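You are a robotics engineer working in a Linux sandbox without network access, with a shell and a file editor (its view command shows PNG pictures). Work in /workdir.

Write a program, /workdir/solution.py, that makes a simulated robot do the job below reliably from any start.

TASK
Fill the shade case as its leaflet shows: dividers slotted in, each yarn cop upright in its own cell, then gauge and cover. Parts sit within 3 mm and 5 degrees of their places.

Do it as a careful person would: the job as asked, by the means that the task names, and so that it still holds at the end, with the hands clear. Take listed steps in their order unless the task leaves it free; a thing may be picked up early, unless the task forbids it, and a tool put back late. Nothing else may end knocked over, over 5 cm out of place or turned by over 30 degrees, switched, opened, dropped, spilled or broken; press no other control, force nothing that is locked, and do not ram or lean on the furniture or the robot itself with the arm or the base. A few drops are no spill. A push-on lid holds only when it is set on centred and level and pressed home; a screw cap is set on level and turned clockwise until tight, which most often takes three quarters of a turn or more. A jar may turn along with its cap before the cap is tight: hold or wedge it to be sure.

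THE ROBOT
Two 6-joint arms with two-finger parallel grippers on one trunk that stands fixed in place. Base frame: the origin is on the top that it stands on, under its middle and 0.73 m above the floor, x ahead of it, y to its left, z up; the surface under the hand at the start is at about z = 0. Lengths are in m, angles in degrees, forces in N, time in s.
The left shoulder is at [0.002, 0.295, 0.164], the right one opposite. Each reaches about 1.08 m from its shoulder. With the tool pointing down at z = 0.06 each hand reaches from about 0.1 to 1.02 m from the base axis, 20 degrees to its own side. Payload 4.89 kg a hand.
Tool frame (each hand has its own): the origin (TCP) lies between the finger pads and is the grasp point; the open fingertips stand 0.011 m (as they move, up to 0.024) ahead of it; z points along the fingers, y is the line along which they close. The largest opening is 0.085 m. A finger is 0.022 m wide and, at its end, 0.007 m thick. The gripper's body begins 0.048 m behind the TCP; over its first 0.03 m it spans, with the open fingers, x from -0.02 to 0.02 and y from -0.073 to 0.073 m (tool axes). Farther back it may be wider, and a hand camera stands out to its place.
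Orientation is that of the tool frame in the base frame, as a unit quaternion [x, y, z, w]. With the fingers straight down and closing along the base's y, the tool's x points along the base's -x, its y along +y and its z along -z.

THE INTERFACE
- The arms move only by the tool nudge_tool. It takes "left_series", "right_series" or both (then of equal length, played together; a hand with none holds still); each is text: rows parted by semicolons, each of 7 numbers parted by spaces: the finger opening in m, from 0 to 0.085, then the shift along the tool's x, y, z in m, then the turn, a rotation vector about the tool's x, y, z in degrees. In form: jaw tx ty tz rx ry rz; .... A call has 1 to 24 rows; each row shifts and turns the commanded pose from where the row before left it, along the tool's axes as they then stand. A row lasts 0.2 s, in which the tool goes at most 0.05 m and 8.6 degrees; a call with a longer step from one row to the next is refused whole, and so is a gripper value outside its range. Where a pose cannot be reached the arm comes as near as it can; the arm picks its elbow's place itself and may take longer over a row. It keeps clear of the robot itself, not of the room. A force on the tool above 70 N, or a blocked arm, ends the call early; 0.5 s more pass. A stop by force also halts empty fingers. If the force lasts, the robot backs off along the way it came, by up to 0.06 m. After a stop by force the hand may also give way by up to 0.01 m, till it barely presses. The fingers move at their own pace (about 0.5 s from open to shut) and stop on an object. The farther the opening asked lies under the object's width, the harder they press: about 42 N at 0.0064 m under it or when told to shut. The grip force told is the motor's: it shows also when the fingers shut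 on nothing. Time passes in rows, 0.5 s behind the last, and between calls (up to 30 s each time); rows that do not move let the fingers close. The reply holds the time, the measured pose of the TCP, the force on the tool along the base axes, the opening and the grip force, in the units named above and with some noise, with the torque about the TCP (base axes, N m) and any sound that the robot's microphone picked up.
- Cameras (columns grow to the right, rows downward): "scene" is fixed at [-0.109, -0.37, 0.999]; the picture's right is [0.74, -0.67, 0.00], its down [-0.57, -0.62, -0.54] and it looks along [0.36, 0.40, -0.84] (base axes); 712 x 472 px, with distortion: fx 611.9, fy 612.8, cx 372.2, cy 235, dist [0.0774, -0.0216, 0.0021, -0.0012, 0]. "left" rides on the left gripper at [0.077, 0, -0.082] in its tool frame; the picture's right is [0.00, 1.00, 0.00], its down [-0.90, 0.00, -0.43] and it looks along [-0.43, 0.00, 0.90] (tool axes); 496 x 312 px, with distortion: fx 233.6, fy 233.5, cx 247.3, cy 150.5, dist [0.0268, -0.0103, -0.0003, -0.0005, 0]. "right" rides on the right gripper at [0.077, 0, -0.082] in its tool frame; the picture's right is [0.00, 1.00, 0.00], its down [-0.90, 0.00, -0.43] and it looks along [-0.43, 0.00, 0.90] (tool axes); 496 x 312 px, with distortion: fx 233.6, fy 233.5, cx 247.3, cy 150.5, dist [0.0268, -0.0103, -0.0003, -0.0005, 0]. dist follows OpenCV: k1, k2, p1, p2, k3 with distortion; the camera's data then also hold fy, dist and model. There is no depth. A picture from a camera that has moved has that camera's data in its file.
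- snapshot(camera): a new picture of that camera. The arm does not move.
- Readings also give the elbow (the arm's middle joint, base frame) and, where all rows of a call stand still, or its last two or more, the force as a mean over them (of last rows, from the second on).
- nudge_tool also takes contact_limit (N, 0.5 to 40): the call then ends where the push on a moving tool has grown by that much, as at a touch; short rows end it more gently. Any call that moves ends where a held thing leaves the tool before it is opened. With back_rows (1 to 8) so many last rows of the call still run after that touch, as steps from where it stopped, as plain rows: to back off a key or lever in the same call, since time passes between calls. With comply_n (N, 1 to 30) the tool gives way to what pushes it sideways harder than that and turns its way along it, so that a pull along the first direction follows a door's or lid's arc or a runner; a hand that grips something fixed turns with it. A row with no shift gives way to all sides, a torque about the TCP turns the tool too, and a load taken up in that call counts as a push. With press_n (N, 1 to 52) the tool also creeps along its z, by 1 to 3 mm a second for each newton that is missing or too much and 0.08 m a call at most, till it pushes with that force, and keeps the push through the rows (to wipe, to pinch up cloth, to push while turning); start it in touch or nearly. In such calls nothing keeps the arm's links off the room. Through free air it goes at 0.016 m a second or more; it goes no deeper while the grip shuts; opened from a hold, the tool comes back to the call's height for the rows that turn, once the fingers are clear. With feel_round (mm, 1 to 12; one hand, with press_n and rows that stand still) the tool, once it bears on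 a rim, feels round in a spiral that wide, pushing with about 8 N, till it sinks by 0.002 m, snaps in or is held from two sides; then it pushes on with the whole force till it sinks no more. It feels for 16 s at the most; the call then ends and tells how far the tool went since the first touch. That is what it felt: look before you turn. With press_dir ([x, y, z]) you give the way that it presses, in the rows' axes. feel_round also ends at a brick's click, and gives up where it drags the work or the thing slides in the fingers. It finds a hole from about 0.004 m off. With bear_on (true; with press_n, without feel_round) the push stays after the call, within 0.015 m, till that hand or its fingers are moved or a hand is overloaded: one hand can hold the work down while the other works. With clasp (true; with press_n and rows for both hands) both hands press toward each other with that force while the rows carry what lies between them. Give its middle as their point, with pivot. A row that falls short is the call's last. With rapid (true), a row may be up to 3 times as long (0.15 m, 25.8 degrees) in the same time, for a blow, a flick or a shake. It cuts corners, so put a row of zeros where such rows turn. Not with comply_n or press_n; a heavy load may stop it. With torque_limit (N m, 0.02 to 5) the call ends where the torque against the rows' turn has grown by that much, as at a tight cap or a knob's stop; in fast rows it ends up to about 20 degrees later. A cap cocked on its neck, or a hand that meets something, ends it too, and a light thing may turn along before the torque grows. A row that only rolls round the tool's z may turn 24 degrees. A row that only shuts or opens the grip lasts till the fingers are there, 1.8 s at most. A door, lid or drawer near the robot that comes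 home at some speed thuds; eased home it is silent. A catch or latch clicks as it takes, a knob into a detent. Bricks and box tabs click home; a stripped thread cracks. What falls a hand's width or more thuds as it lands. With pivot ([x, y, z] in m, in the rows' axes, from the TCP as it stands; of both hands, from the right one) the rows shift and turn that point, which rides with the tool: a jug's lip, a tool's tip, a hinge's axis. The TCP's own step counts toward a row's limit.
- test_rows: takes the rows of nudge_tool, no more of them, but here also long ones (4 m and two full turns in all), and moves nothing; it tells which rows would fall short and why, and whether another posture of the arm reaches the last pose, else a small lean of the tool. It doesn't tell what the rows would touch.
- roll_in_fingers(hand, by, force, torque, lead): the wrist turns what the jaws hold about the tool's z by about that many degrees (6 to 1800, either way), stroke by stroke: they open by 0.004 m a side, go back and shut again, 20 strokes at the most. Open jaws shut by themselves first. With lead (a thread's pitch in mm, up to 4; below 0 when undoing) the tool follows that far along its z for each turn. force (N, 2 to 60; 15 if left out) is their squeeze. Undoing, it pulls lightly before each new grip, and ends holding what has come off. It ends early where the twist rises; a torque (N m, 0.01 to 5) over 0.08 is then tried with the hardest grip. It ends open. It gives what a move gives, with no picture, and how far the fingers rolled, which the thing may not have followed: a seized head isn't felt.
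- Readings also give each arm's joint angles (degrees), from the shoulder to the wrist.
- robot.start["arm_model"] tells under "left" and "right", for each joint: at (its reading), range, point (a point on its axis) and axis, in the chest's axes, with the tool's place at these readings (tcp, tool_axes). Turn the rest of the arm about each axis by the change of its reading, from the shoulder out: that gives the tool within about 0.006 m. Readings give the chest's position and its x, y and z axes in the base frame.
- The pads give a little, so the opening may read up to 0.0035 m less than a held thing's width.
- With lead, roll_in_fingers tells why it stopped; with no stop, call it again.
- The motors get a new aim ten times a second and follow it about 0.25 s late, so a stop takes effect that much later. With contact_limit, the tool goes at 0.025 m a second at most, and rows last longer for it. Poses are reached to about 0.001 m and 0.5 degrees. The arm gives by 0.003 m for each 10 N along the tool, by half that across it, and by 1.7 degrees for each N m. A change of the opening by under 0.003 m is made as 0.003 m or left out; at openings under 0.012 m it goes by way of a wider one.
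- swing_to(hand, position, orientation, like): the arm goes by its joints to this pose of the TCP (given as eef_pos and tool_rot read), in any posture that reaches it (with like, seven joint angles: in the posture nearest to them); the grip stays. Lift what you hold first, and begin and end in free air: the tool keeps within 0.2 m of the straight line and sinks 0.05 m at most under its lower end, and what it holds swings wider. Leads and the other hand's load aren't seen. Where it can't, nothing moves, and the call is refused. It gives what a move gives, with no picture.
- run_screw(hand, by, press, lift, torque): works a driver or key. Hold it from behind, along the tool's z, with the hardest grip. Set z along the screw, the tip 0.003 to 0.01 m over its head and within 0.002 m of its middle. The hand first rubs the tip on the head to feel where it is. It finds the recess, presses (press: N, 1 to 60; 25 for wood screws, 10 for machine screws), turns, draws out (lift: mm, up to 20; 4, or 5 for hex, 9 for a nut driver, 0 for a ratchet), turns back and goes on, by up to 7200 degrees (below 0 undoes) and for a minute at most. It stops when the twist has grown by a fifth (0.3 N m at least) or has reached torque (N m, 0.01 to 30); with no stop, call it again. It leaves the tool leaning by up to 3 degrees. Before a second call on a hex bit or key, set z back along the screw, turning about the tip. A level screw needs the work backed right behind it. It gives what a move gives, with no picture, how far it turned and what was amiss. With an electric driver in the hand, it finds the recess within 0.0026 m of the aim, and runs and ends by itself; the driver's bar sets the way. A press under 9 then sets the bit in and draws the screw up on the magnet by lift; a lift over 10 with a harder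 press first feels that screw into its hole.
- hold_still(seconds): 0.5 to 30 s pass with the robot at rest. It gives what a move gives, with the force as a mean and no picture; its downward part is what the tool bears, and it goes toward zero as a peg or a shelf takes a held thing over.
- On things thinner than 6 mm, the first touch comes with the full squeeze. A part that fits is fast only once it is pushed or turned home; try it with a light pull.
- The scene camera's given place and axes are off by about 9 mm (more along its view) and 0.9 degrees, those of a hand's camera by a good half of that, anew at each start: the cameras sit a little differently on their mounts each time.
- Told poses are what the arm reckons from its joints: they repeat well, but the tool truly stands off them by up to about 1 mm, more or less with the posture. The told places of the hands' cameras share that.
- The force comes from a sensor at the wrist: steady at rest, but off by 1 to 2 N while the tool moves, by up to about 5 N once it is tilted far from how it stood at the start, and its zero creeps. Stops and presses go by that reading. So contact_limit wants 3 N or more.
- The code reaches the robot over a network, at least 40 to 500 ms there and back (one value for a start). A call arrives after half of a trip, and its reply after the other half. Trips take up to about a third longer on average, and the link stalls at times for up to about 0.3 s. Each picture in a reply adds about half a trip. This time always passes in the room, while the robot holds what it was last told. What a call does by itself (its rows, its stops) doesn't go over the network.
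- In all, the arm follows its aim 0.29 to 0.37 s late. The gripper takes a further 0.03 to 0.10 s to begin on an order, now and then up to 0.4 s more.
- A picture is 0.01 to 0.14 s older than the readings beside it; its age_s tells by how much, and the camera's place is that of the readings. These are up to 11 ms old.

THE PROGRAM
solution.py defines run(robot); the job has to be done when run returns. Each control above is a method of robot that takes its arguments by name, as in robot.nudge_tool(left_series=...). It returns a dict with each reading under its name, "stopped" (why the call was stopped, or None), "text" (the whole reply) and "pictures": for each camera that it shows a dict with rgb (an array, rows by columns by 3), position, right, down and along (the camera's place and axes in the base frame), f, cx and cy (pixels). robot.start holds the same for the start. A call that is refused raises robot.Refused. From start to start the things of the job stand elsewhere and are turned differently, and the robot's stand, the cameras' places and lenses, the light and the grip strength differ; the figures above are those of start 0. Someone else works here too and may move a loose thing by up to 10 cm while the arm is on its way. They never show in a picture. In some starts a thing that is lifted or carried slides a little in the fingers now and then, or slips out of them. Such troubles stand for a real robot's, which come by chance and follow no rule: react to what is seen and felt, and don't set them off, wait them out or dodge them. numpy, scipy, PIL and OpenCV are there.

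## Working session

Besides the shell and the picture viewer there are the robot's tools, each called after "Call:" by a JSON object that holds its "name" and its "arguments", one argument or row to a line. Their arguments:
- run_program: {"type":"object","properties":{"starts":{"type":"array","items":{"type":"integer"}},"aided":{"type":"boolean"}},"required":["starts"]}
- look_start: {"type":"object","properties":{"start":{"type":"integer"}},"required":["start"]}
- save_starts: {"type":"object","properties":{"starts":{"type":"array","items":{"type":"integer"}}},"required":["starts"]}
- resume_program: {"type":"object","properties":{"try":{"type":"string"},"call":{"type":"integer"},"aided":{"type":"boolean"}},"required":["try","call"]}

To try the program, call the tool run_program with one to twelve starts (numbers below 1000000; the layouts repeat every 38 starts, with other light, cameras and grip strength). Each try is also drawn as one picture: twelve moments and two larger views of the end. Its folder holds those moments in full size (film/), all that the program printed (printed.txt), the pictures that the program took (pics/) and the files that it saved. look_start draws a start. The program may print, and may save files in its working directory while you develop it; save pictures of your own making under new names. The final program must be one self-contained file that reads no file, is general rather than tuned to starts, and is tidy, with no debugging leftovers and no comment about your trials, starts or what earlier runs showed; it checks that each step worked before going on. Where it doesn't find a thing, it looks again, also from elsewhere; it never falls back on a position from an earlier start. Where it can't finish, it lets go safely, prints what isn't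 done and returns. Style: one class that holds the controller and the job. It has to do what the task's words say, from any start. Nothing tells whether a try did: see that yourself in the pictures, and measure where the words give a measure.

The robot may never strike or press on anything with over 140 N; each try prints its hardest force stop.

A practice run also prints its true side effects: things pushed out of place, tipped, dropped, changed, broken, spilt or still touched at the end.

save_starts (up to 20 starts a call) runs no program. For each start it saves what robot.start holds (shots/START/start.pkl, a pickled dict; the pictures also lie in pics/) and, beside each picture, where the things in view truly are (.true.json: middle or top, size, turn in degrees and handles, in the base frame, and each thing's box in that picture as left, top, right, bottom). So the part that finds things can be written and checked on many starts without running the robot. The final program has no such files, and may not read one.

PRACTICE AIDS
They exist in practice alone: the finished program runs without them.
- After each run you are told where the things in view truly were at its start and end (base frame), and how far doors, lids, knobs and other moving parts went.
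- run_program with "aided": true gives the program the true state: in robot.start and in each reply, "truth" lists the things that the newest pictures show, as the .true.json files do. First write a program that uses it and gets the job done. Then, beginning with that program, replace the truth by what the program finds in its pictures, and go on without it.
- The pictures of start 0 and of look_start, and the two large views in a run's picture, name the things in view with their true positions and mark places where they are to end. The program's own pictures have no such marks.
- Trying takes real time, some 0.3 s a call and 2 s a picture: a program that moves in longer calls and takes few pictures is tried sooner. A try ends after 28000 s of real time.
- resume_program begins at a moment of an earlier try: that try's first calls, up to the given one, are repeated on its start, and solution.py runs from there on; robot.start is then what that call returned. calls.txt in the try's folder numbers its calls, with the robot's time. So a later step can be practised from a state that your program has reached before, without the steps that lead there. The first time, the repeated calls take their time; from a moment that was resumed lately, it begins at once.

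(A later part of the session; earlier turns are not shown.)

```bash
cd /workdir; cat src/30_case.py src/35_cops.py src/40_kit.py
```

```text
# ---------------------------------------------------------------- the case

def case_model():
    """Edges of the empty case with the way to their darker side: its outline, its inner rim, its grooves and slot."""
    back, front, side, inner_x, inner_y, groove = 0.0815, -0.0976, 0.1066, 0.073, 0.098, 0.0023
    high, low = RIM - 0.0013, RIM - 0.026
    outer = [((back, -0.1, high), (back, 0.1, high), 30, -X), ((front, -0.1, high), (front, 0.1, high), 30, X)]
    inner, upright, slot = [], [], []
    for s in (1, -1):
        outer.append(((-0.09, s * side, high), (0.075, s * side, high), 25, -s * Y))
        inner += [((s * inner_x, c - 0.019, RIM), (s * inner_x, c + 0.019, RIM), 6, -s * X) for c in COLUMNS]
        inner += [((c - 0.019, s * inner_y, RIM), (c + 0.019, s * inner_y, RIM), 6, -s * Y) for c in ROWS]
        for t in (1, -1):
            upright += [((s * inner_x, c + t * groove, RIM - 0.003), (s * inner_x, c + t * groove, low), 4, -t * Y)
                        for c in (-0.05, 0, 0.05)]
            upright += [((c + t * groove, s * inner_y, RIM - 0.003), (c + t * groove, s * inner_y, low), 4, -t * X)
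                        for c in (-0.025, 0.025)]
        slot += [((GAUGE_SLOT + s * 0.003, -0.032, RIM), (GAUGE_SLOT + s * 0.003, 0.032, RIM), 12, -s * X),
                 ((GAUGE_SLOT - 0.001, s * 0.0357, RIM), (GAUGE_SLOT + 0.001, s * 0.0357, RIM), 2, -s * Y)]
    return [along_lines(lines) for lines in (outer, inner, upright, slot)]


CASE_EDGES = case_model()


def case_edges(view, pose, solids=(), groups=(0, 1, 2, 3)):
    """The edges of the case that stand out in this view."""
    found = []
    for group in groups:
        points, tangents, dark = CASE_EDGES[group]
        back = apply(inverse(pose), view.pose[None, :3, 3]) - points
        facing = -np.sign(points) * (1 - np.abs(dark)) * [1, 1, 0] if group == 2 else dark
        shown = dot(back, facing) > (0.4, 0.1, 0.3, -9)[group] * back[:, 2]
        found.append(seen_edges(view, pose, points[shown], tangents[shown], dark[shown], solids))
    return [(view.light, 0.008, *map(np.concatenate, zip(*found)))]


def find_case(view):
    """The rough pose of the case, as the darkest and reddest rectangle of its size, or None."""
    def pattern(x, y):
        beyond = np.maximum(x - 0.089, y - 0.106)
        return 1.0 * ((beyond < 0) & (beyond > -0.025)) - 1.0 * ((beyond > 0) & (beyond < 0.025))

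    plan = from_above([view], lambda v: np.clip(2 * v.tones[..., 1] - v.tones[..., 0], 0, 0.8), RIM, (0.05, 0.7, -0.4, 0.45), 0.003)
    score, pose = best_matches(plan, pattern, 0.18, np.arange(-15, 16, 2.5))[0]
    if score < 0.3:
        return None
    rough = pose @ frame((0.008, 0, -RIM))
    values, met, tried = fit_edges([view], case_edges, lambda v, _: (rough @ level_shift(v), view.pose),
                                   [0.01, 0.01, 0.005, 0.05], ((8, 3), (3, 2), (0, 2)))
    return rough @ level_shift(values * [1, 1, 0, 1]) if met > 0.4 * tried else None


def level_shift(values):
    """The pose made of a shift (m) and a turn about z (rad)."""
    return frame(values[:3], turn(Z, np.degrees(values[3])))


def fit_case_and_mount(views, case, mount):
    """The share of edges met, the case's pose and the camera's true place on its hand, from several views of one camera."""
    def place(values, view):
        return case @ level_shift(values), view.told @ mount @ nudged(values[4:10])

    spread = [0.01, 0.01, 0.001, 0.02] + [0.005] * 3 + [0.01] * 3
    values, met, tried = fit_edges(views, case_edges, place, spread, ((22, 5), (10, 4), (4, 3), (0, 2), (0, 2), (0, 1.5)))
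    return met / max(tried, 1), case @ level_shift(values), mount @ nudged(values[4:])


def prepare(view, case, solids=()):
    """Adds what the finders work on: the robot's own outline, and colours measured against the mat's."""
    view.depth = free_sight(view, case)
    colours = view.rgb[view.depth > 1][::7]
    if case is not None:
        mat = apply(case, grid(np.arange(-0.16, 0.39, 0.01), np.arange(-0.42, 0.43, 0.01), [MAT + 0.002]))
        mat = mat[in_sight(view, mat, solids)]
        colours = sample(view.rgb, project(view, mat)) if len(mat) > 40 else colours
    brighter = colours[colours.sum(1) >= np.percentile(colours.sum(1), 30)]
    view.reference = np.maximum(np.median(brighter, 0), 20)
    view.tones = tones(view, view.reference)
    view.light = np.float32(0.4 * (view.rgb @ [0.3, 0.59, 0.11] / view.reference.mean()) ** 2.2)


# ---------------------------------------------------------------- the parts, as they look

def rings(profile, count):
    """Points and normals on a cop, for rings given as (radius, height over its foot, the normal's lean)."""
    spins = turn(Z, np.arange(count) * 360 / count)
    return (np.concatenate([spins @ (radius * X + (height - 0.0345) * Z) for radius, height, _ in profile]),
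            np.concatenate([spins @ turn(Y, -lean) @ X for _, _, lean in profile]))


def box_skin(kind, offset):
    """Points and normals on a part's faces or, with an offset, that far out all round it."""
    points, normals = [], []
    for way in grid(*[[-1, 0, 1]] * 3):
        if np.abs(way).sum() == 1 or (offset and way.any()):
            spots = grid(*[[side * size / 2] if side else np.linspace(-size / 2, size / 2, int(size / 0.014) + 3)[1:-1]
                           for side, size in zip(way, SIZE[kind])])
            points, normals = points + list(spots + offset * unit(way)), normals + [unit(way)] * len(spots)
    return np.array(points), np.array(normals)


def rectangle(half_x, half_y, height, count, sign=1):
    """The lines round a level rectangle, each with the way out of it (or into it)."""
    across = max(4, int(count * half_y / half_x))
    return [line for s in (1, -1) for line in (
        ((0.003 - half_x, s * half_y, height), (half_x - 0.003, s * half_y, height), count, sign * s * Y),
        ((s * half_x, -0.7 * half_y, height), (s * half_x, 0.7 * half_y, height), across, sign * s * X))]


# For each kind: where its colour shows (weight 1) and where it does not.
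SKINS = {kind: [(1, *box_skin(kind, 0)), (-1, *box_skin(kind, 0.004))] for kind in ("long", "short", "gauge")}
SKINS["cop"] = [(1, *rings([(0.0175, height, 0) for height in (0.009, 0.022, 0.036, 0.05)] + [(0.012, 0.059, 45)], 10)),
                (-0.15, *rings([(0.012, 0, -90), (0.003, 0.069, 90)], 4)),
                (-1, *rings([(0.022, height, 0) for height in (0.01, 0.03, 0.05)]
                            + [(0.017, 0.064, 45), (0.014, 0.067, 70), (0.018, -0.002, -45), (0.012, -0.002, -85)], 12))]
YARN = rings([(0.0172, 0.005, 0), (0.0177, 0.008, 0), (0.0176, 0.0536, 0), (0.006, 0.0638, 0)], 36)[0]
FOOT = rings([(0.0172, 0.005, 0)], 30)
TIP = rings([(0.0062, 0.0642, 0), (0.0062, 0.0675, 0), (0.0042, 0.069, 0)], 24)[0]
KNOB = rings([(0.0125, 0.0715, 0), (0.0125, 0.0835, 0), (0.0105, 0.0875, 0)], 24)[0]
SLOTS = [((c + s * 0.0023, -0.001, 0.015), (c + s * 0.0023, 0.001, 0.015), 2, -s * X) for c in (-0.05, 0, 0.05) for s in (1, -1)]
TOP_EDGES = {"long": along_lines(rectangle(0.1005, 0.002, 0.015, 24) + SLOTS),
             "short": along_lines(rectangle(0.0755, 0.002, 0.015, 24)),
             "cover": along_lines(rectangle(0.111, 0.094, 0.0245, 20) + rectangle(0.108, 0.091, 0.0245, 20, -1))}


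def likeness(view, colour):
    """For each pixel, how likely it shows yarn of that colour, or brass."""
    if not hasattr(view, "likeness"):
        smooth, chances = cv2.GaussianBlur(view.tones, (0, 0), 0.7), {}
        for name, tone in {**YARNS, **BACKGROUNDS}.items():
            light, red, yellow = np.moveaxis(smooth - np.float32(tone), -1, 0)
            width = float(0.04 + 0.2 * np.hypot(tone[1], tone[2]))
            misfit = np.maximum(light / 0.25, -light / 0.45) ** 2 + (red ** 2 + yellow ** 2) / width ** 2
            chances[name] = (1 + misfit / 8) ** -5 / width
        total = sum(chances.values()) + 0.01
        pale = (chances["white"] + chances["grey"]) * np.where(view.rgb[..., 0] > 250, np.float32(0.4), np.float32(1))
        view.likeness = {name: chance / total for name, chance in {**chances, "white": pale, "grey": pale}.items()}
        light, red, yellow = np.moveaxis(smooth, -1, 0)
        brass = np.clip(5 * (yellow - red + 0.3 * np.maximum(light, 0)) - 1, 0, 1)
        view.wood = yellow - 1.35 * red + 0.25 * np.maximum(light - 0.05, 0) + 0.1 * np.minimum(light + 0.7, 0)
        view.likeness.update(brass=brass, wood=np.clip(20 * narrow(np.maximum(view.wood, 0), 49) - 0.6, 0, 1) * (1 - brass),
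                             shiny=np.maximum(brass, np.clip(20 * view.wood - 3, 0, 1) * (light > 0.2)),
                             frame=np.minimum(3 * cv2.GaussianBlur(narrow(brass, 11), (0, 0), 3), 1))
    return view.likeness[colour]


def lightness(views, pose):
    """How light a cop's yarn is against the bench round it."""
    levels, (_, points, normals) = [], SKINS["cop"][0]
    for view in views:
        skin = apply(pose, points)
        skin = skin[(dot(normals @ pose[:3, :3].T, unit(view.pose[:3, 3] - skin)) > 0.3) & in_sight(view, skin)]
        bench = pose[:3, 3] * [1, 1, 0] + turn(Z, np.arange(0, 360, 15)) @ (0.04 * X) + MAT * Z
        bench = bench[in_sight(view, bench)]
        if len(skin) > 8 and len(bench) > 8:
            levels.append(np.percentile(sample(view.tones, project(view, skin))[:, 0], 80)
                          - np.percentile(sample(view.tones, project(view, bench))[:, 0], 70))
    return np.median(levels) if levels else np.nan


def scores(views, part, poses, solids=()):
    """How well the colours bear out a part at each pose (0 to 1), and how many pictures' worth of it is in sight."""
    total = worth = np.zeros(len(poses))
    for view in views:
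        if not in_sight(view, poses[:, :3, 3]).any():
            continue
        eye, score = unit(apply(inverse(poses), view.pose[None, :3, 3])[:, 0]), 0.0
        for sign, points, normals in SKINS[part.kind][::-1]:
            facing = eye @ normals.T
            weights = np.maximum(0.35 - np.abs(facing) if sign == -1 else facing - 0.1, 0)
            spots = apply(poses, points)[weights > 0]
            values, seen = np.zeros(weights.shape), weights.copy()
            values[weights > 0] = sample(likeness(view, part.colour), project(view, spots))
            seen[weights > 0] *= in_sight(view, spots, solids)
            score = score + sign * dot(values, seen) / (seen.sum(1) + 1e-9)
        share = seen.sum(1) / (weights.sum(1) + 1e-9)
        total, worth = total + share * score, worth + share
    return total / (worth + 0.3), worth


def contrast(view, first, second):
    """An image that falls by 1 from where the picture has the first tones to where it has the second."""
    change = np.subtract(first, second)
    direction = change * (0.25, 1, 1)
    return view.tones @ np.float32(direction / (direction @ change))


def part_edges(view, pose, part, solids):
    """The edges of a part that stand out in this view; of a cop among the others in the case, only its tip does."""
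    if part.kind == "cop":
        (yarn, round_yarn), (tip, round_tip) = outline(view, pose, YARN, solids), outline(view, pose, TIP, solids, 16)
        bare = (inside(view, pose, TIP, yarn) < -1.5) & (yarn[:, 2] > -0.027)
        eye = apply(inverse(pose), view.pose[None, :3, 3])
        backed = (inside(view, pose, YARN, tip) > 1.5) & (eye[0, 2] > 0.035)
        foot, out = (values[dot(FOOT[1], unit(eye - FOOT[0])) > 0.15] for values in FOOT)
        into_wood = contrast(view, YARNS[part.colour], TIP_TONES)
        edges = [(-into_wood, 0.06, tip[backed], round_tip[backed]),
                 (contrast(view, YARNS[part.colour], 0), 0.06, yarn[bare], round_yarn[bare]),
                 (into_wood, 0.06, *seen_edges(view, pose, foot, np.cross(Z, out), -Z, solids))]
        return edges[:1] if part.done else edges
    if part.kind == "gauge":
        points, normals = outline(view, pose, grid(*np.outer(SIZE["gauge"], [-0.5, 0.5])), solids, 80)
        upper = points[:, 2] > -0.008
        return [(view.tones @ np.float32([0.4, -1, 1]), 0.03, points[upper], normals[upper])]
    edges = seen_edges(view, pose, *TOP_EDGES[part.kind], solids)
    if part.kind == "cover":
        return [(view.tones[..., 2], 0.03, *edges), (view.tones[..., 1], 0.02, *outline(view, pose, KNOB, solids))]
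    return [(view.light, 0.02, *edges)]


def fit_part(views, part, pose, spread, solids=(), axes=np.eye(3), rounds=((4, 4), (0, 3), (0, 2))):
    """Refines a part's pose on its edges. spread is for a shift along and a turn about the given axes."""
    middle = frame(pose[:3, 3], axes)

    def place(values, view):
        return middle @ nudged(values[:6]) @ inverse(middle) @ pose, view.pose

    values, met, tried = fit_edges(views, lambda view, at: part_edges(view, at, part, solids), place, spread, rounds)
    return Record(pose=place(values, views[0])[0], share=met / max(tried, 1), tried=tried)


# ---------------------------------------------------------------- searching

# How far from a rough pose a part that stays level is expected: shift (m) and turn (rad).
LEVEL = [0.004, 0.004, 0.0004, 0.002, 0.002, 0.03]

# What a find must reach: the score of its colour, the share of its edges that are met, and their product.
LEAST = {"cop": (0.3, 0.42, 0.19), "gauge": (0.18, 0.52, 0.12)}


def ground(case, points):
    """The height of what a thing stands on at these points."""
    x, y = np.moveaxis(apply(inverse(case), points), -1, 0)[:2]
    return np.where((abs(x) < 0.075) & (abs(y) < 0.1), CASE_FLOOR, MAT * ((x > -0.179) & (abs(y) < 0.439)))


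def resting(kind, case, places):
    """Poses at rest, from rows of x, y, yaw and lean. What neither stands nor lies is propped on the mat's edge."""
    x, y, yaw, lean = np.transpose(places)
    axes = turn(Z, yaw) @ turn(X, lean)
    height = ground(case, np.stack([x, y, 0 * x], 1)) * (lean % 90 == 0) + np.abs(axes[:, 2]) @ SIZE[kind] / 2
    return frame(np.stack([x, y, height], 1), axes)


def colour_spots(views, part, height, area, solids, count):
    """The points at a height, clear of the solids, where a part's colour shows most."""
    plan = from_above(views, lambda view: likeness(view, part.colour), height, np.add(area, [-0.04, 0.04] * 2), 0.004)
    blobs = narrow(cv2.GaussianBlur(plan.values, (0, 0), 2), 15)
    blobs = np.pad(blobs[10:-10, 10:-10], 10)
    blobs[blobs > 0.08] *= distance_to(solids, plan.points[blobs > 0.08]) > (0.012 if part.kind == "cop" else 0.02)
    for _ in range(count):
        if blobs.max() > 0.08:
            spot = plan.points[np.unravel_index(blobs.argmax(), blobs.shape)]
            blobs[np.linalg.norm(plan.points - spot, axis=-1) < 0.045] = 0
            yield spot


def climb(rate, starts, spread, count):
    """Searches at random, ever nearer to the best rows so far, for the row that rates highest; gives rating and row."""
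    random, best = np.random.default_rng(0), starts
    for scale in (1, 0.5, 0.25, 0.12):
        trials = np.r_[best, best[np.arange(count) % len(best)] + random.normal(0, scale, (count, len(spread))) * spread]
        marks = rate(trials)
        best = trials[np.argsort(-marks)[:4]]
    return marks.max(), best[0]


def poses_at_rest(views, part, case, spot, solids):
    """For each way to stand or lie on the bench, the pose near a spot that the colours bear out best, as (score, pose)."""
    ways = [(0, 0), (0, 90), (180, 90)]
    if part.kind == "cop" and set(ground(case, spot + grid([-0.03, 0.03], [-0.03, 0.03], [0]))) == {0, MAT}:
        ways += [(0, 22), (180, 22)]
    for yaw, lean in ways:
        score, place = climb(lambda places: scores(views, part, resting(part.kind, case, places), solids)[0],
                             grid([spot[0]], [spot[1]], yaw + np.arange(0, 180, 15), [lean]), (0.01, 0.01, 20, 0), 48)
        yield score - 0.03 * (lean == 22), resting(part.kind, case, [place])[0]


def poses_anyhow(views, part, spot, solids):
    """The pose near a spot, in any direction, that the colours bear out best, and its reverse, as (score, pose)."""
    def poses(rows):
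        return frame(rows[:, :3], turn(Z, rows[:, 3]) @ turn(X, rows[:, 4]))

    def rate(rows):
        return scores(views, part, poses(rows), solids)[0]

    score, row = climb(rate, grid(*spot[:, None], np.arange(0, 360, 30), np.arange(15, 180, 30)), (0.01, 0.01, 0.012, 20, 20), 250)
    for flip in (0, 180):
        score, place = climb(rate, row[None] + (0, 0, 0, 0, flip), (0.004, 0.004, 0.004, 8, 8), 100)
        yield score, poses(place[None])[0]


def thin_lines(views, channel, height, area, solids):
    """A map, at that height, of what stands out as a thin line in one of the tones."""
    return from_above(views, lambda view: np.minimum(narrow(view.tones[..., channel], 15), 0.5), height, area, 0.002, solids)


def find_dividers(views, area, solids):
    """The likeliest dividers that stand on the mat, by their light top edges, as (kind, pose)."""
    def pattern(x, y):
        return (x < 0.07) * (1.0 * (y < 0.002) - ((y > 0.004) & (y < 0.009)))

    plan, found = thin_lines(views, 0, 0.041, area, solids), []
    for score, pose in best_matches(plan, pattern, 0.075, np.arange(-90, 90, 2), 7, 0.14):
        steps = np.arange(-0.15, 0.1501, 0.002)
        spots = (apply(pose, grid(steps, [-0.007, -0.002, 0, 0.002, 0.007], [0])) - plan.points[0, 0]) / plan.cell
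        values = sample(plan.values, spots[:, 1::-1]).reshape(-1, 5)
        present = np.clip(4 * (values[:, 1:4].max(1) - values[:, ::4].mean(1)) / score - 1.8, -1, 1)
        _, kind, middle = max((present[np.abs(steps - middle) < SIZE[kind][0] / 2].sum(), kind, middle)
                              for kind in ("long", "short") for middle in steps[np.abs(steps) < 0.05])
        if score > 0.15 and distance_to(solids, pose[:3, 3]) > 0.005:
            found.append((kind, pose @ frame((middle, 0, -0.015))))
    return found


def find_cover(views, area, solids):
    """The likeliest pose of the cover on the bench, by its brass frame."""
    def pattern(x, y):
        beyond = np.abs(np.maximum(x - 0.1095, y - 0.0925))
        return 1.0 * (beyond < 0.002) - ((beyond > 0.003) & (beyond < 0.007))

    return best_matches(thin_lines(views, 2, 0.0865, area, solids), pattern, 0.155, np.arange(-90, 90, 2))[0][1] @ frame(-0.0245 * Z)
```

```bash
cd /workdir; cat src/45_grips.py src/50_motion.py
```

```text
# ---------------------------------------------------------------- holding

HALF_TURN = frame(axes=turn(Z, 180))
PLATES = ("long", "short", "gauge")
WIDTH = {"long": 0.004, "short": 0.004, "gauge": 0.005, "cop": 0.036, "cover": 0.0285}
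TAKE = {"long": 0.02, "short": 0.02, "gauge": 0.017, "cop": 0.052, "cover": 0.05}
RELEASE = {"long": 0.014, "short": 0.014, "gauge": 0.0125, "cop": 0.044, "cover": 0.05}


def grips(kind):
    """The ways to hold a part, as its poses in the tool frame, and how much each is to be avoided."""
    def grip(ahead, lean, point, spin=0):
        return frame(ahead * Z, turn(Y, lean) @ turn(X, 180) @ turn(Z, spin)) @ frame(-np.array(point))

    if kind == "cop":
        ways = [(grip(0.014, lean, (0, 0, 0.0095)) if abs(lean) < 30 else grip(0.016, lean, (0, 0, 0.013)), abs(lean) / 40)
                for lean in (0, 12, -12, 25, -25, 40, -40, 55, -55, 70, -70, 80, -80, 95, -95, 110, -110, 125, -125)]
        ways += [(grip(0.016, lean, (0, 0, -0.021)), 4) for lean in (110, -110, 125, -125, 140, -140, 155, -155)]
    elif kind == "cover":
        ways = [(grip(0, 0, (0, 0, 0.054), spin), 0.3 * (spin != 90)) for spin in range(0, 180, 30)]
    else:
        best, others = {"long": (0.025, (-0.035, -0.025, 0, 0.035)), "short": (0, (-0.008, 0.008, 0.048)),
                        "gauge": (0, (-0.012, 0.012, -0.024, 0.024))}[kind]
        ways = [(grip(0.016, lean, (x, 0, SIZE[kind][2] / 2 - 0.006 + 0.002 * (kind == "gauge"))), 40 * abs(x - best) + abs(lean) / 10)
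                for x in (best, *others) for lean in (0, 15, -15, 30, -30)]
    if kind != "cop":
        ways += [(held_as @ HALF_TURN, dislike) for held_as, dislike in ways]
    return np.array([way[0] for way in ways]), np.array([way[1] for way in ways])


def alike(kind):
    """The turns about its own axis that make no difference to a part."""
    return frame(axes=turn(Z, np.arange(0, 360, 15 if kind == "cop" else 360)))


def shapes(kind, pose, shrink=0.0):
    """The solids that make up a part."""
    if kind == "cover":
        return [solid(pose @ frame(-0.014 * Z), (*SIZE[kind][:2], 0.078)), solid(pose, (0.025, 0.025, SIZE[kind][2]), True)]
    return [solid(pose, np.subtract(SIZE[kind], shrink * (kind == "cop")), kind == "cop")]


def lowest(poses, spheres):
    """The height of the lowest point of spheres that ride on poses."""
    return (apply(poses, spheres[:, :3])[..., 2] - spheres[:, 3]).min(-1)


def way_in(kind, poses, tools):
    """For parts at poses and the tool poses that grip them: the way in along the fingers, then up until all is clear."""
    low = lowest(tools, hand_spheres(TAKE[kind]))
    hover = np.maximum((CLEAR - low) / np.maximum(-tools[..., 2, 2], 0.45), 0.05)[..., None]
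    rise = np.maximum(CLEAR - np.minimum(lowest(poses, hull(kind)), low), 0.02)[..., None]
    return np.stack([tools @ frame(-share * hover * Z) for share in (1, 0.5, 0.2, 0)]
                    + [frame(share * rise * Z) @ tools for share in (0.3, 1)], -3)


def way_out(kind, poses, tools):
    """For parts set down at poses by the tool: the way down from where they are clear, and the empty hand's way back."""
    fingers = hand_spheres(RELEASE[kind])
    back = tools @ frame(-0.045 * Z)
    rise = np.maximum(CLEAR - np.minimum(lowest(poses, hull(kind)), lowest(tools, fingers)), 0.02)[..., None]
    return np.stack([frame(rise * Z) @ tools, frame(0.3 * rise * Z) @ tools, tools, tools @ frame(-0.02 * Z), back,
                     frame(np.maximum(CLEAR + 0.01 - lowest(back, fingers), 0)[..., None] * Z) @ back], -3)


def settled(kind, case, pose):
    """The pose at rest on the bench that is meant by a measured one, if there is one near it."""
    lean = np.degrees(np.arccos(np.clip(pose[2, 2], -1, 1)))
    level = np.cross(Z, pose[:3, 2]) if lean > 45 else pose[:3, 0]
    rest = resting(kind, case, [(*pose[:2, 3], np.degrees(np.arctan2(level[1], level[0])), 90 * (lean > 45))])[0]
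    return rest if abs(lean - 90 * (lean > 45)) < 5 and abs(rest[2, 3] - pose[2, 3]) < 0.004 else pose


def parts_in_order():
    """The parts in the leaflet's order, each with its place in the case's frame."""
    def part(name, kind, x, y, yaw=0, colour=None):
        home = frame((x, y, (GAUGE_FLOOR if kind == "gauge" else CASE_FLOOR) + SIZE[kind][2] / 2), turn(Z, yaw))
        return Record(name=name, kind=kind, colour=colour, home=home, pose=None, last=None, grip=None, done=False,
                      racked=True, failures=dict.fromkeys(HANDS, 0))

    return ([part(f"{where} long divider", "long", x, 0, 90) for where, x in (("back", 0.025), ("front", -0.025))]
            + [part(f"{where} short divider", "short", 0, y) for where, y in (("left", 0.05), ("middle", 0), ("right", -0.05))]
            + [part(f"{colour} cop", "cop", x, y, colour=colour) for colour, (x, y) in zip(YARNS, grid(ROWS, COLUMNS))]
            + [part("gauge", "gauge", GAUGE_SLOT, 0, 90, "brass"), part("cover", "cover", -0.008, 0, 90)])


class Unfinished(Exception):
    """The job cannot be carried on."""


class ShadeCaseJob:
    """Drives the two arms, keeps track of the parts on the bench and fills the case."""

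    def __init__(self, robot):
        self.robot = robot
        self.state = robot.start
        self.random = np.random.default_rng(0)
        self.aim = {hand: self.measured(hand) for hand in HANDS}
        self.jaw = {hand: OPEN for hand in HANDS}
        self.held = {hand: None for hand in HANDS}
        self.rest = {hand: None for hand in HANDS}
        self.mount = {hand: np.eye(4) for hand in HANDS}
        self.case = None
        self.parts = parts_in_order()
        self.racks = []
        self.barred = {hand: [np.full(3, np.inf)] for hand in HANDS}

    # ------------------------------------------------------------ moving

    def measured(self, hand):
        return frame(self.state[hand + "_eef_pos"], Rotation.from_quat(self.state[hand + "_tool_rot"]).as_matrix())

    def joints(self, hand):
        return np.radians(np.delete(self.state[hand + "_joint angles"], 2))

    def opening(self, hand):
        return self.state[hand + "_width"]

    def send(self, hand, poses, still=0, **options):
        """Plays poses as rows, then stands still for some rows; tells whether all of them ran."""
        poses = np.concatenate([poses, np.repeat(poses[-1:], still, 0)])
        for rows in np.array_split(poses, -(-len(poses) // 24)):
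            steps = np.hstack(difference(np.concatenate([self.aim[hand][None], rows[:-1]]), rows))
            text = "; ".join(" ".join(f"{value:.6f}" for value in (self.jaw[hand], *step)) for step in steps)
            try:
                self.state = self.robot.nudge_tool(**{hand + "_series": text}, **options)
            except self.robot.Refused:
                return False
            ended = self.state["stopped"] or not close(rows[-1], self.measured(hand), 0.008, 4)
            self.aim[hand], self.rest[hand] = self.measured(hand) if ended else rows[-1], None
            if ended:
                self.barred[hand] += [] if self.state["stopped"] else [wrist_of(rows[-1])]
                return False
        return True

    def straight(self, hand, goal, step=0.025, **options):
        shift, rotation = difference(self.aim[hand], goal)
        count = int(max(np.linalg.norm(shift) / step, np.linalg.norm(rotation) / 6)) + 1
        return self.send(hand, between(self.aim[hand], goal, np.arange(1, count + 1) / count), **options)

    def position(self, hand, goal):
        """Takes the tool, in free air, to a pose as exactly as it goes."""
        for _ in range(3):
            if not self.straight(hand, goal, still=1):
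                return False
            shift, rotation = difference(goal, self.measured(hand))
            if np.abs(shift).max() < 0.0005 and np.abs(rotation).max() < 0.3:
                break
            self.aim[hand] = self.measured(hand)
        return True

    def set_jaw(self, hand, opening):
        self.jaw[hand] = opening
        self.send(hand, self.aim[hand][None], still=1)

    def travel(self, hand, goal):
        """Takes the arm to these joint angles by a way that is clear of everything; tells whether it got there."""
        corners = None if np.isnan(goal).any() else self.route(hand, goal)
        if corners is None:
            return False
        legs = []
        for way in map(joint_line, corners, corners[1:]):
            poses = arm_shape(hand, way)[0]
            shift, rotation = difference(poses[:-1], poses[1:])
            rows = np.r_[0, np.cumsum(np.maximum(np.linalg.norm(shift, axis=1) / 0.045, np.linalg.norm(rotation, axis=1) / 8))]
            marks = np.interp(np.linspace(0, rows[-1] + 2, int(rows[-1]) + 4)[1:], [0, 1.5, rows[-1] + 1.0, rows[-1] + 2],
                              [0, min(0.5, rows[-1] / 3), max(rows[-1] - 0.2, rows[-1] / 2), rows[-1]])
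            legs.append(np.stack([np.interp(marks, rows, angles) for angles in way.T], 1))
        self.aim[hand] = self.measured(hand)
        return self.send(hand, arm_shape(hand, np.concatenate(legs))[0], still=2)

    def route(self, hand, goal):
        """The corners, as joint angles, of a way from here to the goal that keeps clear of everything, or None."""
        ends, load = np.stack([self.joints(hand), goal]), self.held[hand]
        spheres = hand_spheres(max(self.opening(hand), self.jaw[hand]))
        spheres = np.r_[spheres, carried(load.grip, hull(load.kind))] if load else spheres
        solids, other = self.solids(load), self.other_arm(hand)

        def margins(joints):
            moving, room = self.clearance(hand, joints, spheres, solids)
            return np.stack([room, gap_between(moving, other) - 0.012, (moving[..., 2] - moving[..., 3]).min(-1) - CLEAR + 0.01], 1)

        def free(joints):
            gone = np.linalg.norm(arm_shape(hand, joints)[0][:, :3, 3] - end_poses[:, None, :3, 3], axis=-1)
            needed = np.minimum((at_ends[:, None] + gone[..., None] * [0.1, 0.1, 0.5]).min(0), 0.015) - 0.004
            return (margins(joints) > needed).all(1)

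        def reaches(a, b):
            return free(joint_line(a, b)[::5]).all() and free(joint_line(a, b)).all()

        def grow(tree, towards):
            branch = min(tree, key=lambda branch: np.linalg.norm((branch[-1] - towards) * JOINT_WEIGHTS))
            line = joint_line(branch[-1], towards)
            blocked = next((k for k in range(0, len(line), 6) if not free(line[k:k + 6]).all()), None)
            if blocked != 0:
                tree.append(branch + [towards if blocked is None else line[blocked - 2]])
            return blocked is None

        end_poses, at_ends = arm_shape(hand, ends)[0], margins(ends)
        raised = [joints_for(hand, frame(height * Z) @ end_poses) for height in (0.03, 0.07, 0.15)]
        for detour in [[]] + [[pair[side]] for pair in raised[:2] for side in (0, 1)] + [list(pair) for pair in raised]:
            corners = [ends[0], *detour, ends[1]]
            if np.isfinite(corners).all() and all(map(reaches, corners, corners[1:])):
                return corners
        trees = [[ends[0]]], [[ends[1]]]
        for count in range(400):
            near, far = trees[count % 2], trees[1 - count % 2]
            swing, size = self.random.normal(0, 0.35, 6), len(near)
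            swing[3:] += [swing[1] + swing[2], 0, 0]
            middle = ends[0] + (ends[1] - ends[0]) * self.random.uniform(0, 1, 6)
            grow(near, np.clip(middle + swing + (RESTS[0] - middle) * self.random.uniform(0, 0.5) * [0, 1, 1, 1, 1, 0], JOINT_LOW, JOINT_HIGH))
            if len(near) > size and grow(far, near[-1][-1]):
                rest, corners = trees[0][-1] + trees[1][-1][-2::-1], [ends[0]]
                while len(rest) > 1:
                    rest = rest[next(k for k in range(len(rest) - 1, 0, -1) if k == 1 or reaches(rest[0], rest[k])):]
                    corners.append(rest[0])
                return corners
        return None

    def body(self, hand, joints=None):
        """The spheres that fill an arm and its hand, as they stand or at other joint angles."""
        tool, links = arm_shape(hand, self.joints(hand) if joints is None else joints)
        return np.concatenate([links, carried(tool, hand_spheres(self.opening(hand)))])

    def other_arm(self, hand, joints=None):
        """The spheres of the other arm that this one has to keep clear of."""
        spheres = self.body(other_hand(hand), joints)
        spheres[:8, 3] += BASE_MARGIN
        return spheres

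    def clearance(self, hand, joints, spheres, solids):
        """For rows of joint angles: the spheres that move, and how far they stay from the solids, the post and the arm itself."""
        tool, links = arm_shape(hand, joints)
        moving = np.concatenate([links[:, 8:], carried(tool, spheres)], 1)
        own = gap_between(moving[:, 20:], links[:, :16]) - 0.027
        room = distance_to(solids, moving[..., :3]) - moving[..., 3]
        room[:, 21:23] -= WRIST_MARGIN
        elbow = gap_between(links[:, 19:20], POST) - ELBOW_MARGIN
        return moving, np.min([own, elbow, gap_between(moving, POST) - 0.003, room.min(1)], 0)

    def solids(self, ignore=None):
        """Everything on and round the bench that the arms have to keep clear of."""
        if self.case is None:
            return [solid(frame((0.5, 0, 0)), (2, 2, 0.24)), solid(frame((0.5, -1.02, 0)), (2, 1, 2)),
                    solid(frame((1.2, 0, 0)), (1, 2, 2)), solid(frame((0.68, 0, 0)), (0.3, 0.7, 0.6))]
        loose = [part for part in self.parts if part.pose is not None and part is not ignore]
        return fixtures(self.case) + self.racks + [shape for part in loose for shape in shapes(part.kind, part.pose, 0.006 * part.done)]

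    def rests(self, hand):
        """The places where an arm can wait, as indices into RESTS; the one where it is comes first."""
        free = self.clearance(hand, RESTS, hand_spheres(OPEN), self.solids())[1] > 0.015
        return sorted(np.flatnonzero(free), key=lambda index: index != self.rest[hand])

    def park(self, hand, rest=None):
        """Takes an arm out of the way; tells whether it got there."""
        for index in self.rests(hand) if rest is None else [rest]:
            if self.rest[hand] == index or self.travel(hand, RESTS[index]):
                self.rest[hand] = index
                return True
        return False

    def go(self, hand, pose, rest):
        """Travels to a tool pose, with the other arm waiting at that rest."""
        other = other_hand(hand)
        return ((self.park(other, rest) or (not self.held[hand] and self.park(hand) and self.park(other, rest)))
                and self.travel(hand, joints_for(hand, pose)))

    # ------------------------------------------------------------ looking

    def snap(self, hand):
        """A picture from a hand's camera, with all that is needed to measure in it."""
        picture = self.robot.snapshot(camera=hand)["pictures"][hand]
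        axes = Rotation.from_matrix(np.transpose([picture[name] for name in ("right", "down", "along")])).as_matrix()
        tool = self.measured(hand)
        view = Record(rgb=np.asarray(picture["rgb"]), told=frame(tool[:3, 3] + tool[:3, :3] @ CAMERA_AT, axes), tool=tool,
                      focal=np.array([picture["f"], picture.get("fy", picture["f"])]),
                      centre=np.array([picture["cx"], picture["cy"]]), dist=np.array(picture.get("dist", [0.0] * 5)),
                      robot=np.concatenate([POST] + [self.body(side) for side in HANDS]))
        view.pose = view.told @ self.mount[hand]
        prepare(view, self.case, self.solids()[2:] if self.case is not None else ())
        return view

    def look(self, hand, target, offset, pan=0):
        """A picture with target pan degrees from its middle, from as near to target + offset as can be, or None."""
        self.park(other_hand(hand))
        self.jaw[hand] = OPEN
        distance, wanted = np.linalg.norm(offset), -unit(np.asarray(offset, float))
        sights = unit(wanted + np.r_[np.zeros((1, 3)), self.random.normal(0, 0.22, (40, 3))])
        sights, rolls = np.repeat(sights, 18, 0), np.tile(np.arange(0, 360, 20), len(sights))
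        flat = unit(np.cross(sights, turn(Z, rolls) @ X))
        axes = np.stack([np.cross(flat, sights), flat, sights], -1) @ turn(X, pan) @ turn(Y, 30)
        joints = joints_for(hand, frame(target - distance * sights - axes @ CAMERA_AT, axes))
        cost = 4 * np.arccos(np.clip(sights @ wanted, -1, 1)) + 0.5 * np.arccos(np.clip(-axes[:, 2, 2], -1, 1)) \
            + 0.3 * np.abs(joints - self.joints(hand)).max(1)
        order = np.array([index for index in np.argsort(cost) if np.isfinite(cost[index])][:300], int)
        if not len(order):
            return None
        moving, room = self.clearance(hand, joints[order], hand_spheres(OPEN), self.solids())
        lines = target - np.linspace(0.1, 0.8, 8)[:, None] * distance * sights[order][:, None]
        lines = np.concatenate([lines, np.full(lines.shape[:2] + (1,), 0.02)], -1)
        other = self.other_arm(hand)
        good = np.min([gap_between(lines, arm_shape(hand, joints[order])[1][:, :28]), gap_between(lines, other), room - 0.012,
                       gap_between(moving, other) - 0.025, (moving[..., 2] - moving[..., 3]).min(1) - CLEAR], 0) > 0
        for index in order[good][:3]:
            if self.travel(hand, joints[index]):
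                return self.snap(hand)
        return None

    def looks(self, hand, sights):
        """The pictures that can be had of these sights, each given as for look."""
        return [view for view in (self.look(hand, *sight) for sight in sights) if view]
```

```bash
cd /workdir; cat src/60_plan.py src/70_track.py
```

```text
    # ------------------------------------------------------------ planning

    def judge(self, hand, ways, opening, part, held_as=None):
        """What it costs to run the tool along each of the ways (inf if it cannot), and where the other arm waits then."""
        shape, ways = ways.shape[:-3], ways.reshape((-1,) + ways.shape[-3:])
        joints = joints_for(hand, ways)
        costs, rests = np.full(len(ways), np.inf), np.zeros(len(ways), int)
        with np.errstate(invalid="ignore"):
            usable = np.flatnonzero(np.abs(np.diff(joints, axis=1)).max((1, 2)) < 0.9)
        solids, spheres, other = self.solids(part), hand_spheres(opening), other_hand(hand)
        room, swept = np.ones(len(usable)), np.zeros((len(usable), 0, 4))
        for step in np.argsort(ways[:, :, 2, 3].mean(0)):
            moving, margin = self.clearance(hand, joints[usable, step], spheres, solids)
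            if held_as is not None and step > 3:
                load = apply(ways[usable, step] @ held_as.reshape(-1, 4, 4)[usable], hull(part.kind)[:, :3])
                margin = np.minimum(margin, distance_to(solids[2:], load).min(1) + 0.006)
            kept = margin > 0.0015
            usable, room = usable[kept], np.minimum(room, margin)[kept]
            swept = np.concatenate([swept[kept], moving[kept]], 1)
        for rank, rest in enumerate(self.rests(other)):
            apart = gap_between(swept, self.other_arm(hand, RESTS[rest])) - 0.012
            cost = 250 * np.maximum(0.009 - np.minimum(room, apart), 0) + 0.3 * (rank > 0) \
                + 0.1 * np.abs(joints[usable, 0] - self.joints(hand)).max(1) + 3 * np.maximum(joints[usable, 0, 0] - 1.4, 0)
            better = (apart > 0) & (cost < costs[usable])
            costs[usable[better]], rests[usable[better]] = cost[better], rest
            usable, room, swept = (values[apart < 0.009] for values in (usable, room, swept))
        barred = np.linalg.norm(wrist_of(ways)[:, :, None] - self.barred[hand], axis=-1).min((1, 2))
        return (costs + 60 * np.maximum(0.1 - barred, 0)).reshape(shape), rests.reshape(shape)

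    def takes(self, hand, part, poses, held_as):
        """What it costs to take a part that is at each of the poses with each of the grips, and the other arm's rest."""
        tools = poses @ inverse(held_as)
        costs, rests = np.full(tools.shape[:-2], np.inf), np.zeros(tools.shape[:-2], int)
        steep = (-tools[..., 2, 2] > 0.45) & (np.abs(tools[..., 2, 1]) < 0.55)
        poses, held_as = (np.broadcast_to(values, tools.shape)[steep] for values in (poses, held_as))
        costs[steep], rests[steep] = self.judge(hand, way_in(part.kind, poses, tools[steep]), TAKE[part.kind], part, held_as)
        return costs + 3 * np.abs(tools[..., 2, 1]), rests

    def puts(self, hand, part, poses, held_as):
        """What it costs to set a part down at each of the poses with each of the grips, and the other arm's rest."""
        tools = poses @ inverse(held_as)
        return self.judge(hand, way_out(part.kind, np.broadcast_to(poses, tools.shape), tools), RELEASE[part.kind], part)

    def destinations(self, part, home):
        """Lists of poses that a part may be taken to, the best list first, with the costs of the single poses."""
        if part.kind == "cop":
            if home:
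                yield "home", self.case @ part.home @ alike("cop"), np.zeros(len(alike("cop")))
            yield from self.bench_places(part)
        elif part.kind == "cover" and not home:
            yield self.cover_places(part)
        else:
            poses = self.case @ part.home @ np.array([np.eye(4), HALF_TURN])
            yield "home", poses, 2.0 * (poses[:, :3, 0] @ part.last[:3, 0] < 0)

    def bench_places(self, part):
        """Free places on the bench to stand a cop on, then to lay it on such that it can be taken on from there."""
        spots = apply(self.case, grid(np.arange(-0.14, 0.18, 0.02), np.arange(-0.39, 0.4, 0.02), [0.022]))
        free = distance_to(self.solids(part)[2:], spots)
        reach, moved = (np.linalg.norm(spots[:, :2] - point[:2], axis=1) for point in (ARM_BASE, part.last[:, 3]))
        costs = 2.5 + moved + 2 * (moved < 0.1) - 20 * np.minimum(free, 0.1) + self.random.uniform(0, 0.2, len(spots))
        chosen = []
        for index in np.argsort(costs):
            if free[index] > 0.045 and 0.3 < reach[index] < 0.85 and all(np.linalg.norm(spots[index] - spots[k]) > 0.07 for k in chosen):
                chosen.append(index)
        if not chosen:
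            return
        places = np.array([(*spots[index, :2], yaw, 0) for index in chosen[:8] for yaw in range(0, 360, 30)])
        costs = np.repeat(costs[chosen[:8]], 12)
        yield "stand", resting("cop", self.case, places), costs + 3
        poses = resting("cop", self.case, places + (0, 0, 0, 90))[:, None] @ alike("cop")[[6, 18]]
        held_as = grips("cop")[0]
        onward = held_as[(-held_as[:, 2, 2] > 0.5) & (-held_as[:, 2, 2] < 0.8)][:, None, None]
        further = np.min([self.takes(hand, part, poses, onward)[0].min((0, 2)) for hand in HANDS], 0)
        yield "lay", poses.reshape(-1, 4, 4), np.repeat(costs + np.minimum(further, 6) + 4, 2)

    def cover_places(self, part):
        """Places on the mat, beside the case, where the cover stands well clear of everything."""
        places = grid(np.arange(-0.06, 0.3, 0.015), np.arange(0.24, 0.385, 0.015), np.arange(0, 360, 15))
        poses = self.case @ frame(np.c_[places[:, :2], np.full(len(places), MAT + SIZE["cover"][2] / 2)], turn(Z, places[:, 2]))
        loose = [other.pose[:3, 3] for other in self.parts if other.pose is not None and other is not part]
        room = np.minimum(distance_to(self.solids(part)[2:], apply(poses, hull("cover")[::4, :3])).min(1) + 0.02,
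                          distance_to(shapes("cover", np.eye(4)), apply(inverse(poses), np.array(loose))).min(1))
        shift, rotation = (np.linalg.norm(values, axis=1) for values in difference(part.last, poses))
        costs = np.where(room > 0.035, 60 * np.maximum(0.06 - room, 0) + 5 * shift + rotation / 90, np.inf)
        return "stand", poses[np.argsort(costs)[:30]], np.sort(costs)[:30]

    def plan(self, part, home=True):
        """Ways to take a part such that it can be set down at its place or else somewhere handier, the best first."""
        held_as, dislike = grips(part.kind)
        dislike = dislike + self.random.uniform(0, 0.5 * sum(part.failures.values()), len(dislike))
        takes, plans = {}, []
        for name, targets, target_costs in self.destinations(part, home):
            for hand in HANDS:
                handicap = 0.7 * (hand == "left") + 1.5 * part.failures[hand]
                if hand not in takes:
                    takes[hand] = self.takes(hand, part, part.pose @ alike(part.kind), held_as[:, None])
                costs, rests = takes[hand]
                least = costs.min(1) + dislike + handicap
                for grip in np.argsort(least):
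                    if least[grip] + target_costs.min() >= min([plan.cost + 1 for plan in plans] + [99]):
                        break
                    put = (target_costs + self.puts(hand, part, targets, held_as[grip])[0]).min()
                    plans += [Record(cost=costs[grip, way] + dislike[grip] + handicap + put, hand=hand, to=name, grip=held_as[grip],
                                     turned=alike(part.kind)[way], rest=rests[grip, way]) for way in np.argsort(costs[grip])[:2]]
            if min([plan.cost for plan in plans] + [99]) < 5:
                break
        return sorted((plan for plan in plans if np.isfinite(plan.cost)), key=lambda plan: plan.cost)[:8]

    def ranked(self, hand, part, name, poses, costs):
        """The best of the poses to set the held part down at, as plans."""
        more, rests = self.puts(hand, part, poses, part.grip)
        costs = costs + more
        return [Record(cost=costs[k], to=name, target=poses[k], rest=rests[k]) for k in np.argsort(costs)[:5] if np.isfinite(costs[k])]

    def plan_put(self, hand, part, home):
        """Places to set the held part down at, the best first."""
        plans = []
        for destination in self.destinations(part, home):
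            plans += self.ranked(hand, part, *destination)
            if any(plan.cost < 4 for plan in plans):
                break
        return sorted(plans, key=lambda plan: plan.cost)

    # ------------------------------------------------------------ keeping track of the parts

    def calibrate(self):
        """Finds the case and, on it, how each camera truly sits on its hand."""
        for attempt in range(6):
            view = self.look("right", np.array([0.35, 0.0, 0.03]) + self.random.normal(0, 0.04, 3) * [1, 1, 0] * (attempt > 0),
                             (-0.05, -0.05, 0.45))
            self.case = find_case(view) if view else None
            if self.case is not None:
                break
        else:
            raise Unfinished("the case was not found")
        for hand in HANDS[::-1]:
            fits = []
            for attempt in range(3):
                offsets = CASE_VIEWS @ turn(Z, 50 * attempt) * [1, 1 if hand == "right" else -1, 1]
                views = self.looks(hand, [(self.case[:3, 3] + 0.03 * Z, *sight) for sight in zip(offsets, CASE_PANS)])
                fits += [fit_case_and_mount(views, self.case @ level_shift(self.random.normal(0, [0.003, 0.003, 0, 0.01])),
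                                            nudged(self.random.normal(0, [0.003] * 3 + [0.005] * 3)))
                         for _ in range(30 * (len(views) > 3))]
                share, case, mount = max(fits, key=lambda fit: fit[0], default=(0, None, None))
                if share > 0.68:
                    break
            if share < 0.55:
                raise Unfinished(f"the {hand} camera could not be calibrated")
            self.case, self.mount[hand] = case, mount

    def survey(self):
        """Looks over the whole bench and finds all the parts."""
        views = []
        for hand in HANDS:
            views += self.looks(hand, [(self.case[:3, 3] + (x, y, 0.03), offset) for x, y, offset in BENCH_VIEWS[hand]])
        self.identify(views, np.repeat(self.case[:2, 3], 2) + BENCH)
        self.find_missing()

    def find_missing(self):
        """Looks, from more and more places, for the parts whose places are not known."""
        for attempt in range(8):
            missing = [part for part in self.parts if part.pose is None]
            if not missing:
                return
            if missing[0].last is not None and attempt < 5:
                spots, reach = [missing[0].last[:3, 3] * [1, 1, 0]] * 3, 0.14 + 0.04 * attempt
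            else:
                spots = grid(*np.linspace(BENCH[::2], BENCH[1::2], 7)[1::2].T, [0]) + self.case[:3, 3]
                reach = 0.2
            views = []
            for number, spot in enumerate(spots):
                spot = spot + self.random.normal(0, 0.015 * min(attempt, 3), 3) * [1, 1, 0] + 0.03 * Z
                offset = turn(Z, 120 * number + 70 * attempt) @ (0.11, 0, 0.25 + 0.02 * min(attempt, 3))
                nearer = HANDS[int(spot[1] > 0.15) ^ (attempt % 3 == 2)]
                view = self.look(nearer, spot, offset) or self.look(other_hand(nearer), spot, offset)
                views += [view] if view else []
            if views:
                area = np.stack([np.min(spots, 0)[:2] - reach, np.max(spots, 0)[:2] + reach], 1).ravel()
                self.identify(views, area, attempt > 0)
        missing = [part.name for part in self.parts if part.pose is None]
        if missing:
            raise Unfinished("not found: " + ", ".join(missing))

    def identify(self, views, area, thorough=False):
        """Searches an area in the pictures for the parts whose places are not known."""
        def missing(kind):
            return [part for part in self.parts if part.kind == kind and part.pose is None]

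        def accept(part, fit):
            if fit.tried > 25 and distance_to(self.solids()[5:], fit.pose[:3, 3]) > (0.012 if part.kind == "cop" else 0.002):
                flipped = part.kind != "cop" and fit.pose[:3, 0] @ (Y if part.last is None else part.last[:3, 0]) < 0
                pose = fit.pose @ HALF_TURN if flipped else fit.pose
                part.pose = part.last = settled(part.kind, self.case, pose) if part.kind == "cop" else pose

        for part in missing("cover"):
            fit = fit_part(views, part, find_cover(views, area, self.solids()[2:]), LEVEL, self.solids()[2:])
            if fit.share > 0.55:
                accept(part, fit)
        if missing("long") + missing("short"):
            for kind, pose in find_dividers(views, area, self.solids()[2:] + [solid(self.case, (0.19, 0.22, 0.09))]):
                fit = fit_part(views, Record(kind=kind), pose, LEVEL, self.solids()[2:])
                if fit.share > 0.6 and missing(kind):
                    accept(missing(kind)[0], fit)
        for kind, anyhow in [("cop", False), ("gauge", False)] + [("cop", True)] * thorough:
            found = [candidate for part in missing(kind) for candidate in self.candidates(views, part, area, anyhow)]
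            for mark, part, fit in sorted(found, key=lambda candidate: -candidate[0]):
                if part.pose is None and mark > LEAST[kind][2] and fit.share > LEAST[kind][1]:
                    accept(part, fit)

    def candidates(self, views, part, area, anyhow):
        """Where a cop or the gauge may be, at rest on the bench or else anyhow, as (mark, part, fit)."""
        solids = self.solids()[2:]
        spread = [0.004] * 3 + [0.1] * 3 if anyhow else [0.004, 0.004, 0.001] + [0.03] * 3 if part.kind == "cop" else LEVEL
        for height in (0.03, 0.06, 0.09) if anyhow else (0.032,):
            for spot in colour_spots(views, part, height, area, solids, 2 if anyhow else 5):
                near = [shape for shape in solids[3:] if distance_to([shape], spot) < 0.035]
                options = list(poses_anyhow(views, part, spot, near) if anyhow else poses_at_rest(views, part, self.case, spot, near))
                for score, pose in options:
                    if score > max(LEAST[part.kind][0], max(option[0] for option in options) - 0.12):
                        fit = fit_part(views, part, pose, spread, solids)
                        if self.fits_shade(views, part, fit.pose):
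                            yield score * fit.share, part, fit

    @staticmethod
    def fits_shade(views, part, pose):
        """Tells white, grey and black apart, which differ in lightness alone."""
        low, high = {"white": (0.1, 9), "grey": (-0.6, 0.1), "black": (-9, -0.6)}.get(part.colour, (None, None))
        return low is None or low < lightness(views, pose) < high

    def confirm(self, views, part):
        """Measures a part anew where it is thought to be; tells whether it is there."""
        solids = self.solids(part)[2:]
        propped = 0.05 < abs(part.pose[2, 2]) < 0.99
        spread = [0.004, 0.004, 0.003, 0.1, 0.1, 0.1] if propped else [0.004, 0.004, 0.0003, 0.002, 0.002, 0.06]
        fit = fit_part(views, part, part.pose, spread, solids, rounds=((8, 4), (0, 3), (0, 2)))
        if part.kind == "cop" and part.pose[2, 2] < 0.99 and fit.share < 0.8:
            reverse = fit_part(views, part, fit.pose @ frame(axes=turn(X, 180)), spread, solids, rounds=((8, 4), (0, 3), (0, 2)))
            fit = reverse if reverse.share > fit.share + 0.2 else fit
        there = fit.tried > 15 and fit.share > 0.45
        if there and part.kind == "cop":
            there = scores(views, part, fit.pose[None], solids)[0][0] > 0.2
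        if there:
            part.pose = part.last = fit.pose
        return there

    def check_around(self, view, centre):
        """Forgets the places of the loose cops near a point that the picture shows to be gone."""
        for part in self.parts:
            if part.kind == "cop" and part.pose is not None and not part.done and np.linalg.norm(part.pose[:3, 3] - centre) < 0.2:
                score, worth = scores([view], part, part.pose[None], self.solids(part)[2:])
                if worth[0] > 0.7 and score[0] < 0.08:
                    part.pose = None

    def case_in(self, views, solids=()):
        """The case's pose as these pictures show it, which takes out the arm's small errors in that posture."""
        solids = self.solids()[len(FIXTURES):] + list(solids)
        values, met, _ = fit_edges(views, lambda view, pose: case_edges(view, pose, solids),
                                   lambda values, view: (self.case @ level_shift(values), view.pose),
                                   [0.001, 0.001, 0.0002, 0.004], ((0, 3), (0, 2), (0, 1.5)))
        return self.case @ level_shift(values) if met > 30 else self.case

    def verify(self, part):
        """Looks at a divider, the gauge or the cover at its place, and marks it as done if it is all the way down."""
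        across = part.pose[:3, 1] * np.sign(part.pose[:3, 1] @ (-1, -1, 0))
        spread = [0.003] * 3 + [0.02] * 3 if part.kind == "cover" else [0.001, 0.0005, 0.004, 0.002, 0.03, 0.003]
        views = []
        for side in (1, -1):
            offset = side * 0.12 * across + (0.26 if part.kind == "cover" else 0.19) * Z
            view = self.look("right", part.pose[:3, 3], offset) or self.look("left", part.pose[:3, 3], offset)
            views += [view] if view else []
            if views:
                home = self.case_in(views) @ part.home
                fit = fit_part(views, part, part.pose, spread, self.solids(part)[2:], home[:3, :3])
                there = fit.tried > 15 and fit.share > 0.45
                if there and fit.pose[2, 3] - home[2, 3] < 0.002 and fit.pose[2, 2] > np.cos(np.radians(2)):
                    part.done = True
                    return
        part.pose = fit.pose if views and there else None

    def measure_cops(self):
        """How far each cop stands from the middle of its cell, or None where its tip is not seen there."""
        views = self.looks("right", [(self.case[:3, 3] + 0.06 * Z, offset) for offset in CASE_VIEWS])
        if len(views) < 3:
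            raise Unfinished("the case could not be looked over")
        self.case, offsets = self.case_in(views), {}
        for part in self.parts:
            if part.kind == "cop":
                home = self.case @ part.home
                fit = fit_part(views, part, home, [0.003, 0.003, 0.0002, 0.001, 0.001, 0.01], self.solids(part)[2:],
                               rounds=((3, 3), (0, 2), (0, 1.5)))
                seen = fit.tried > 15 and fit.share > 0.5
                part.pose, offsets[part.name] = (fit.pose, (fit.pose - home)[:3, 3]) if seen else (home, None)
        return offsets
```

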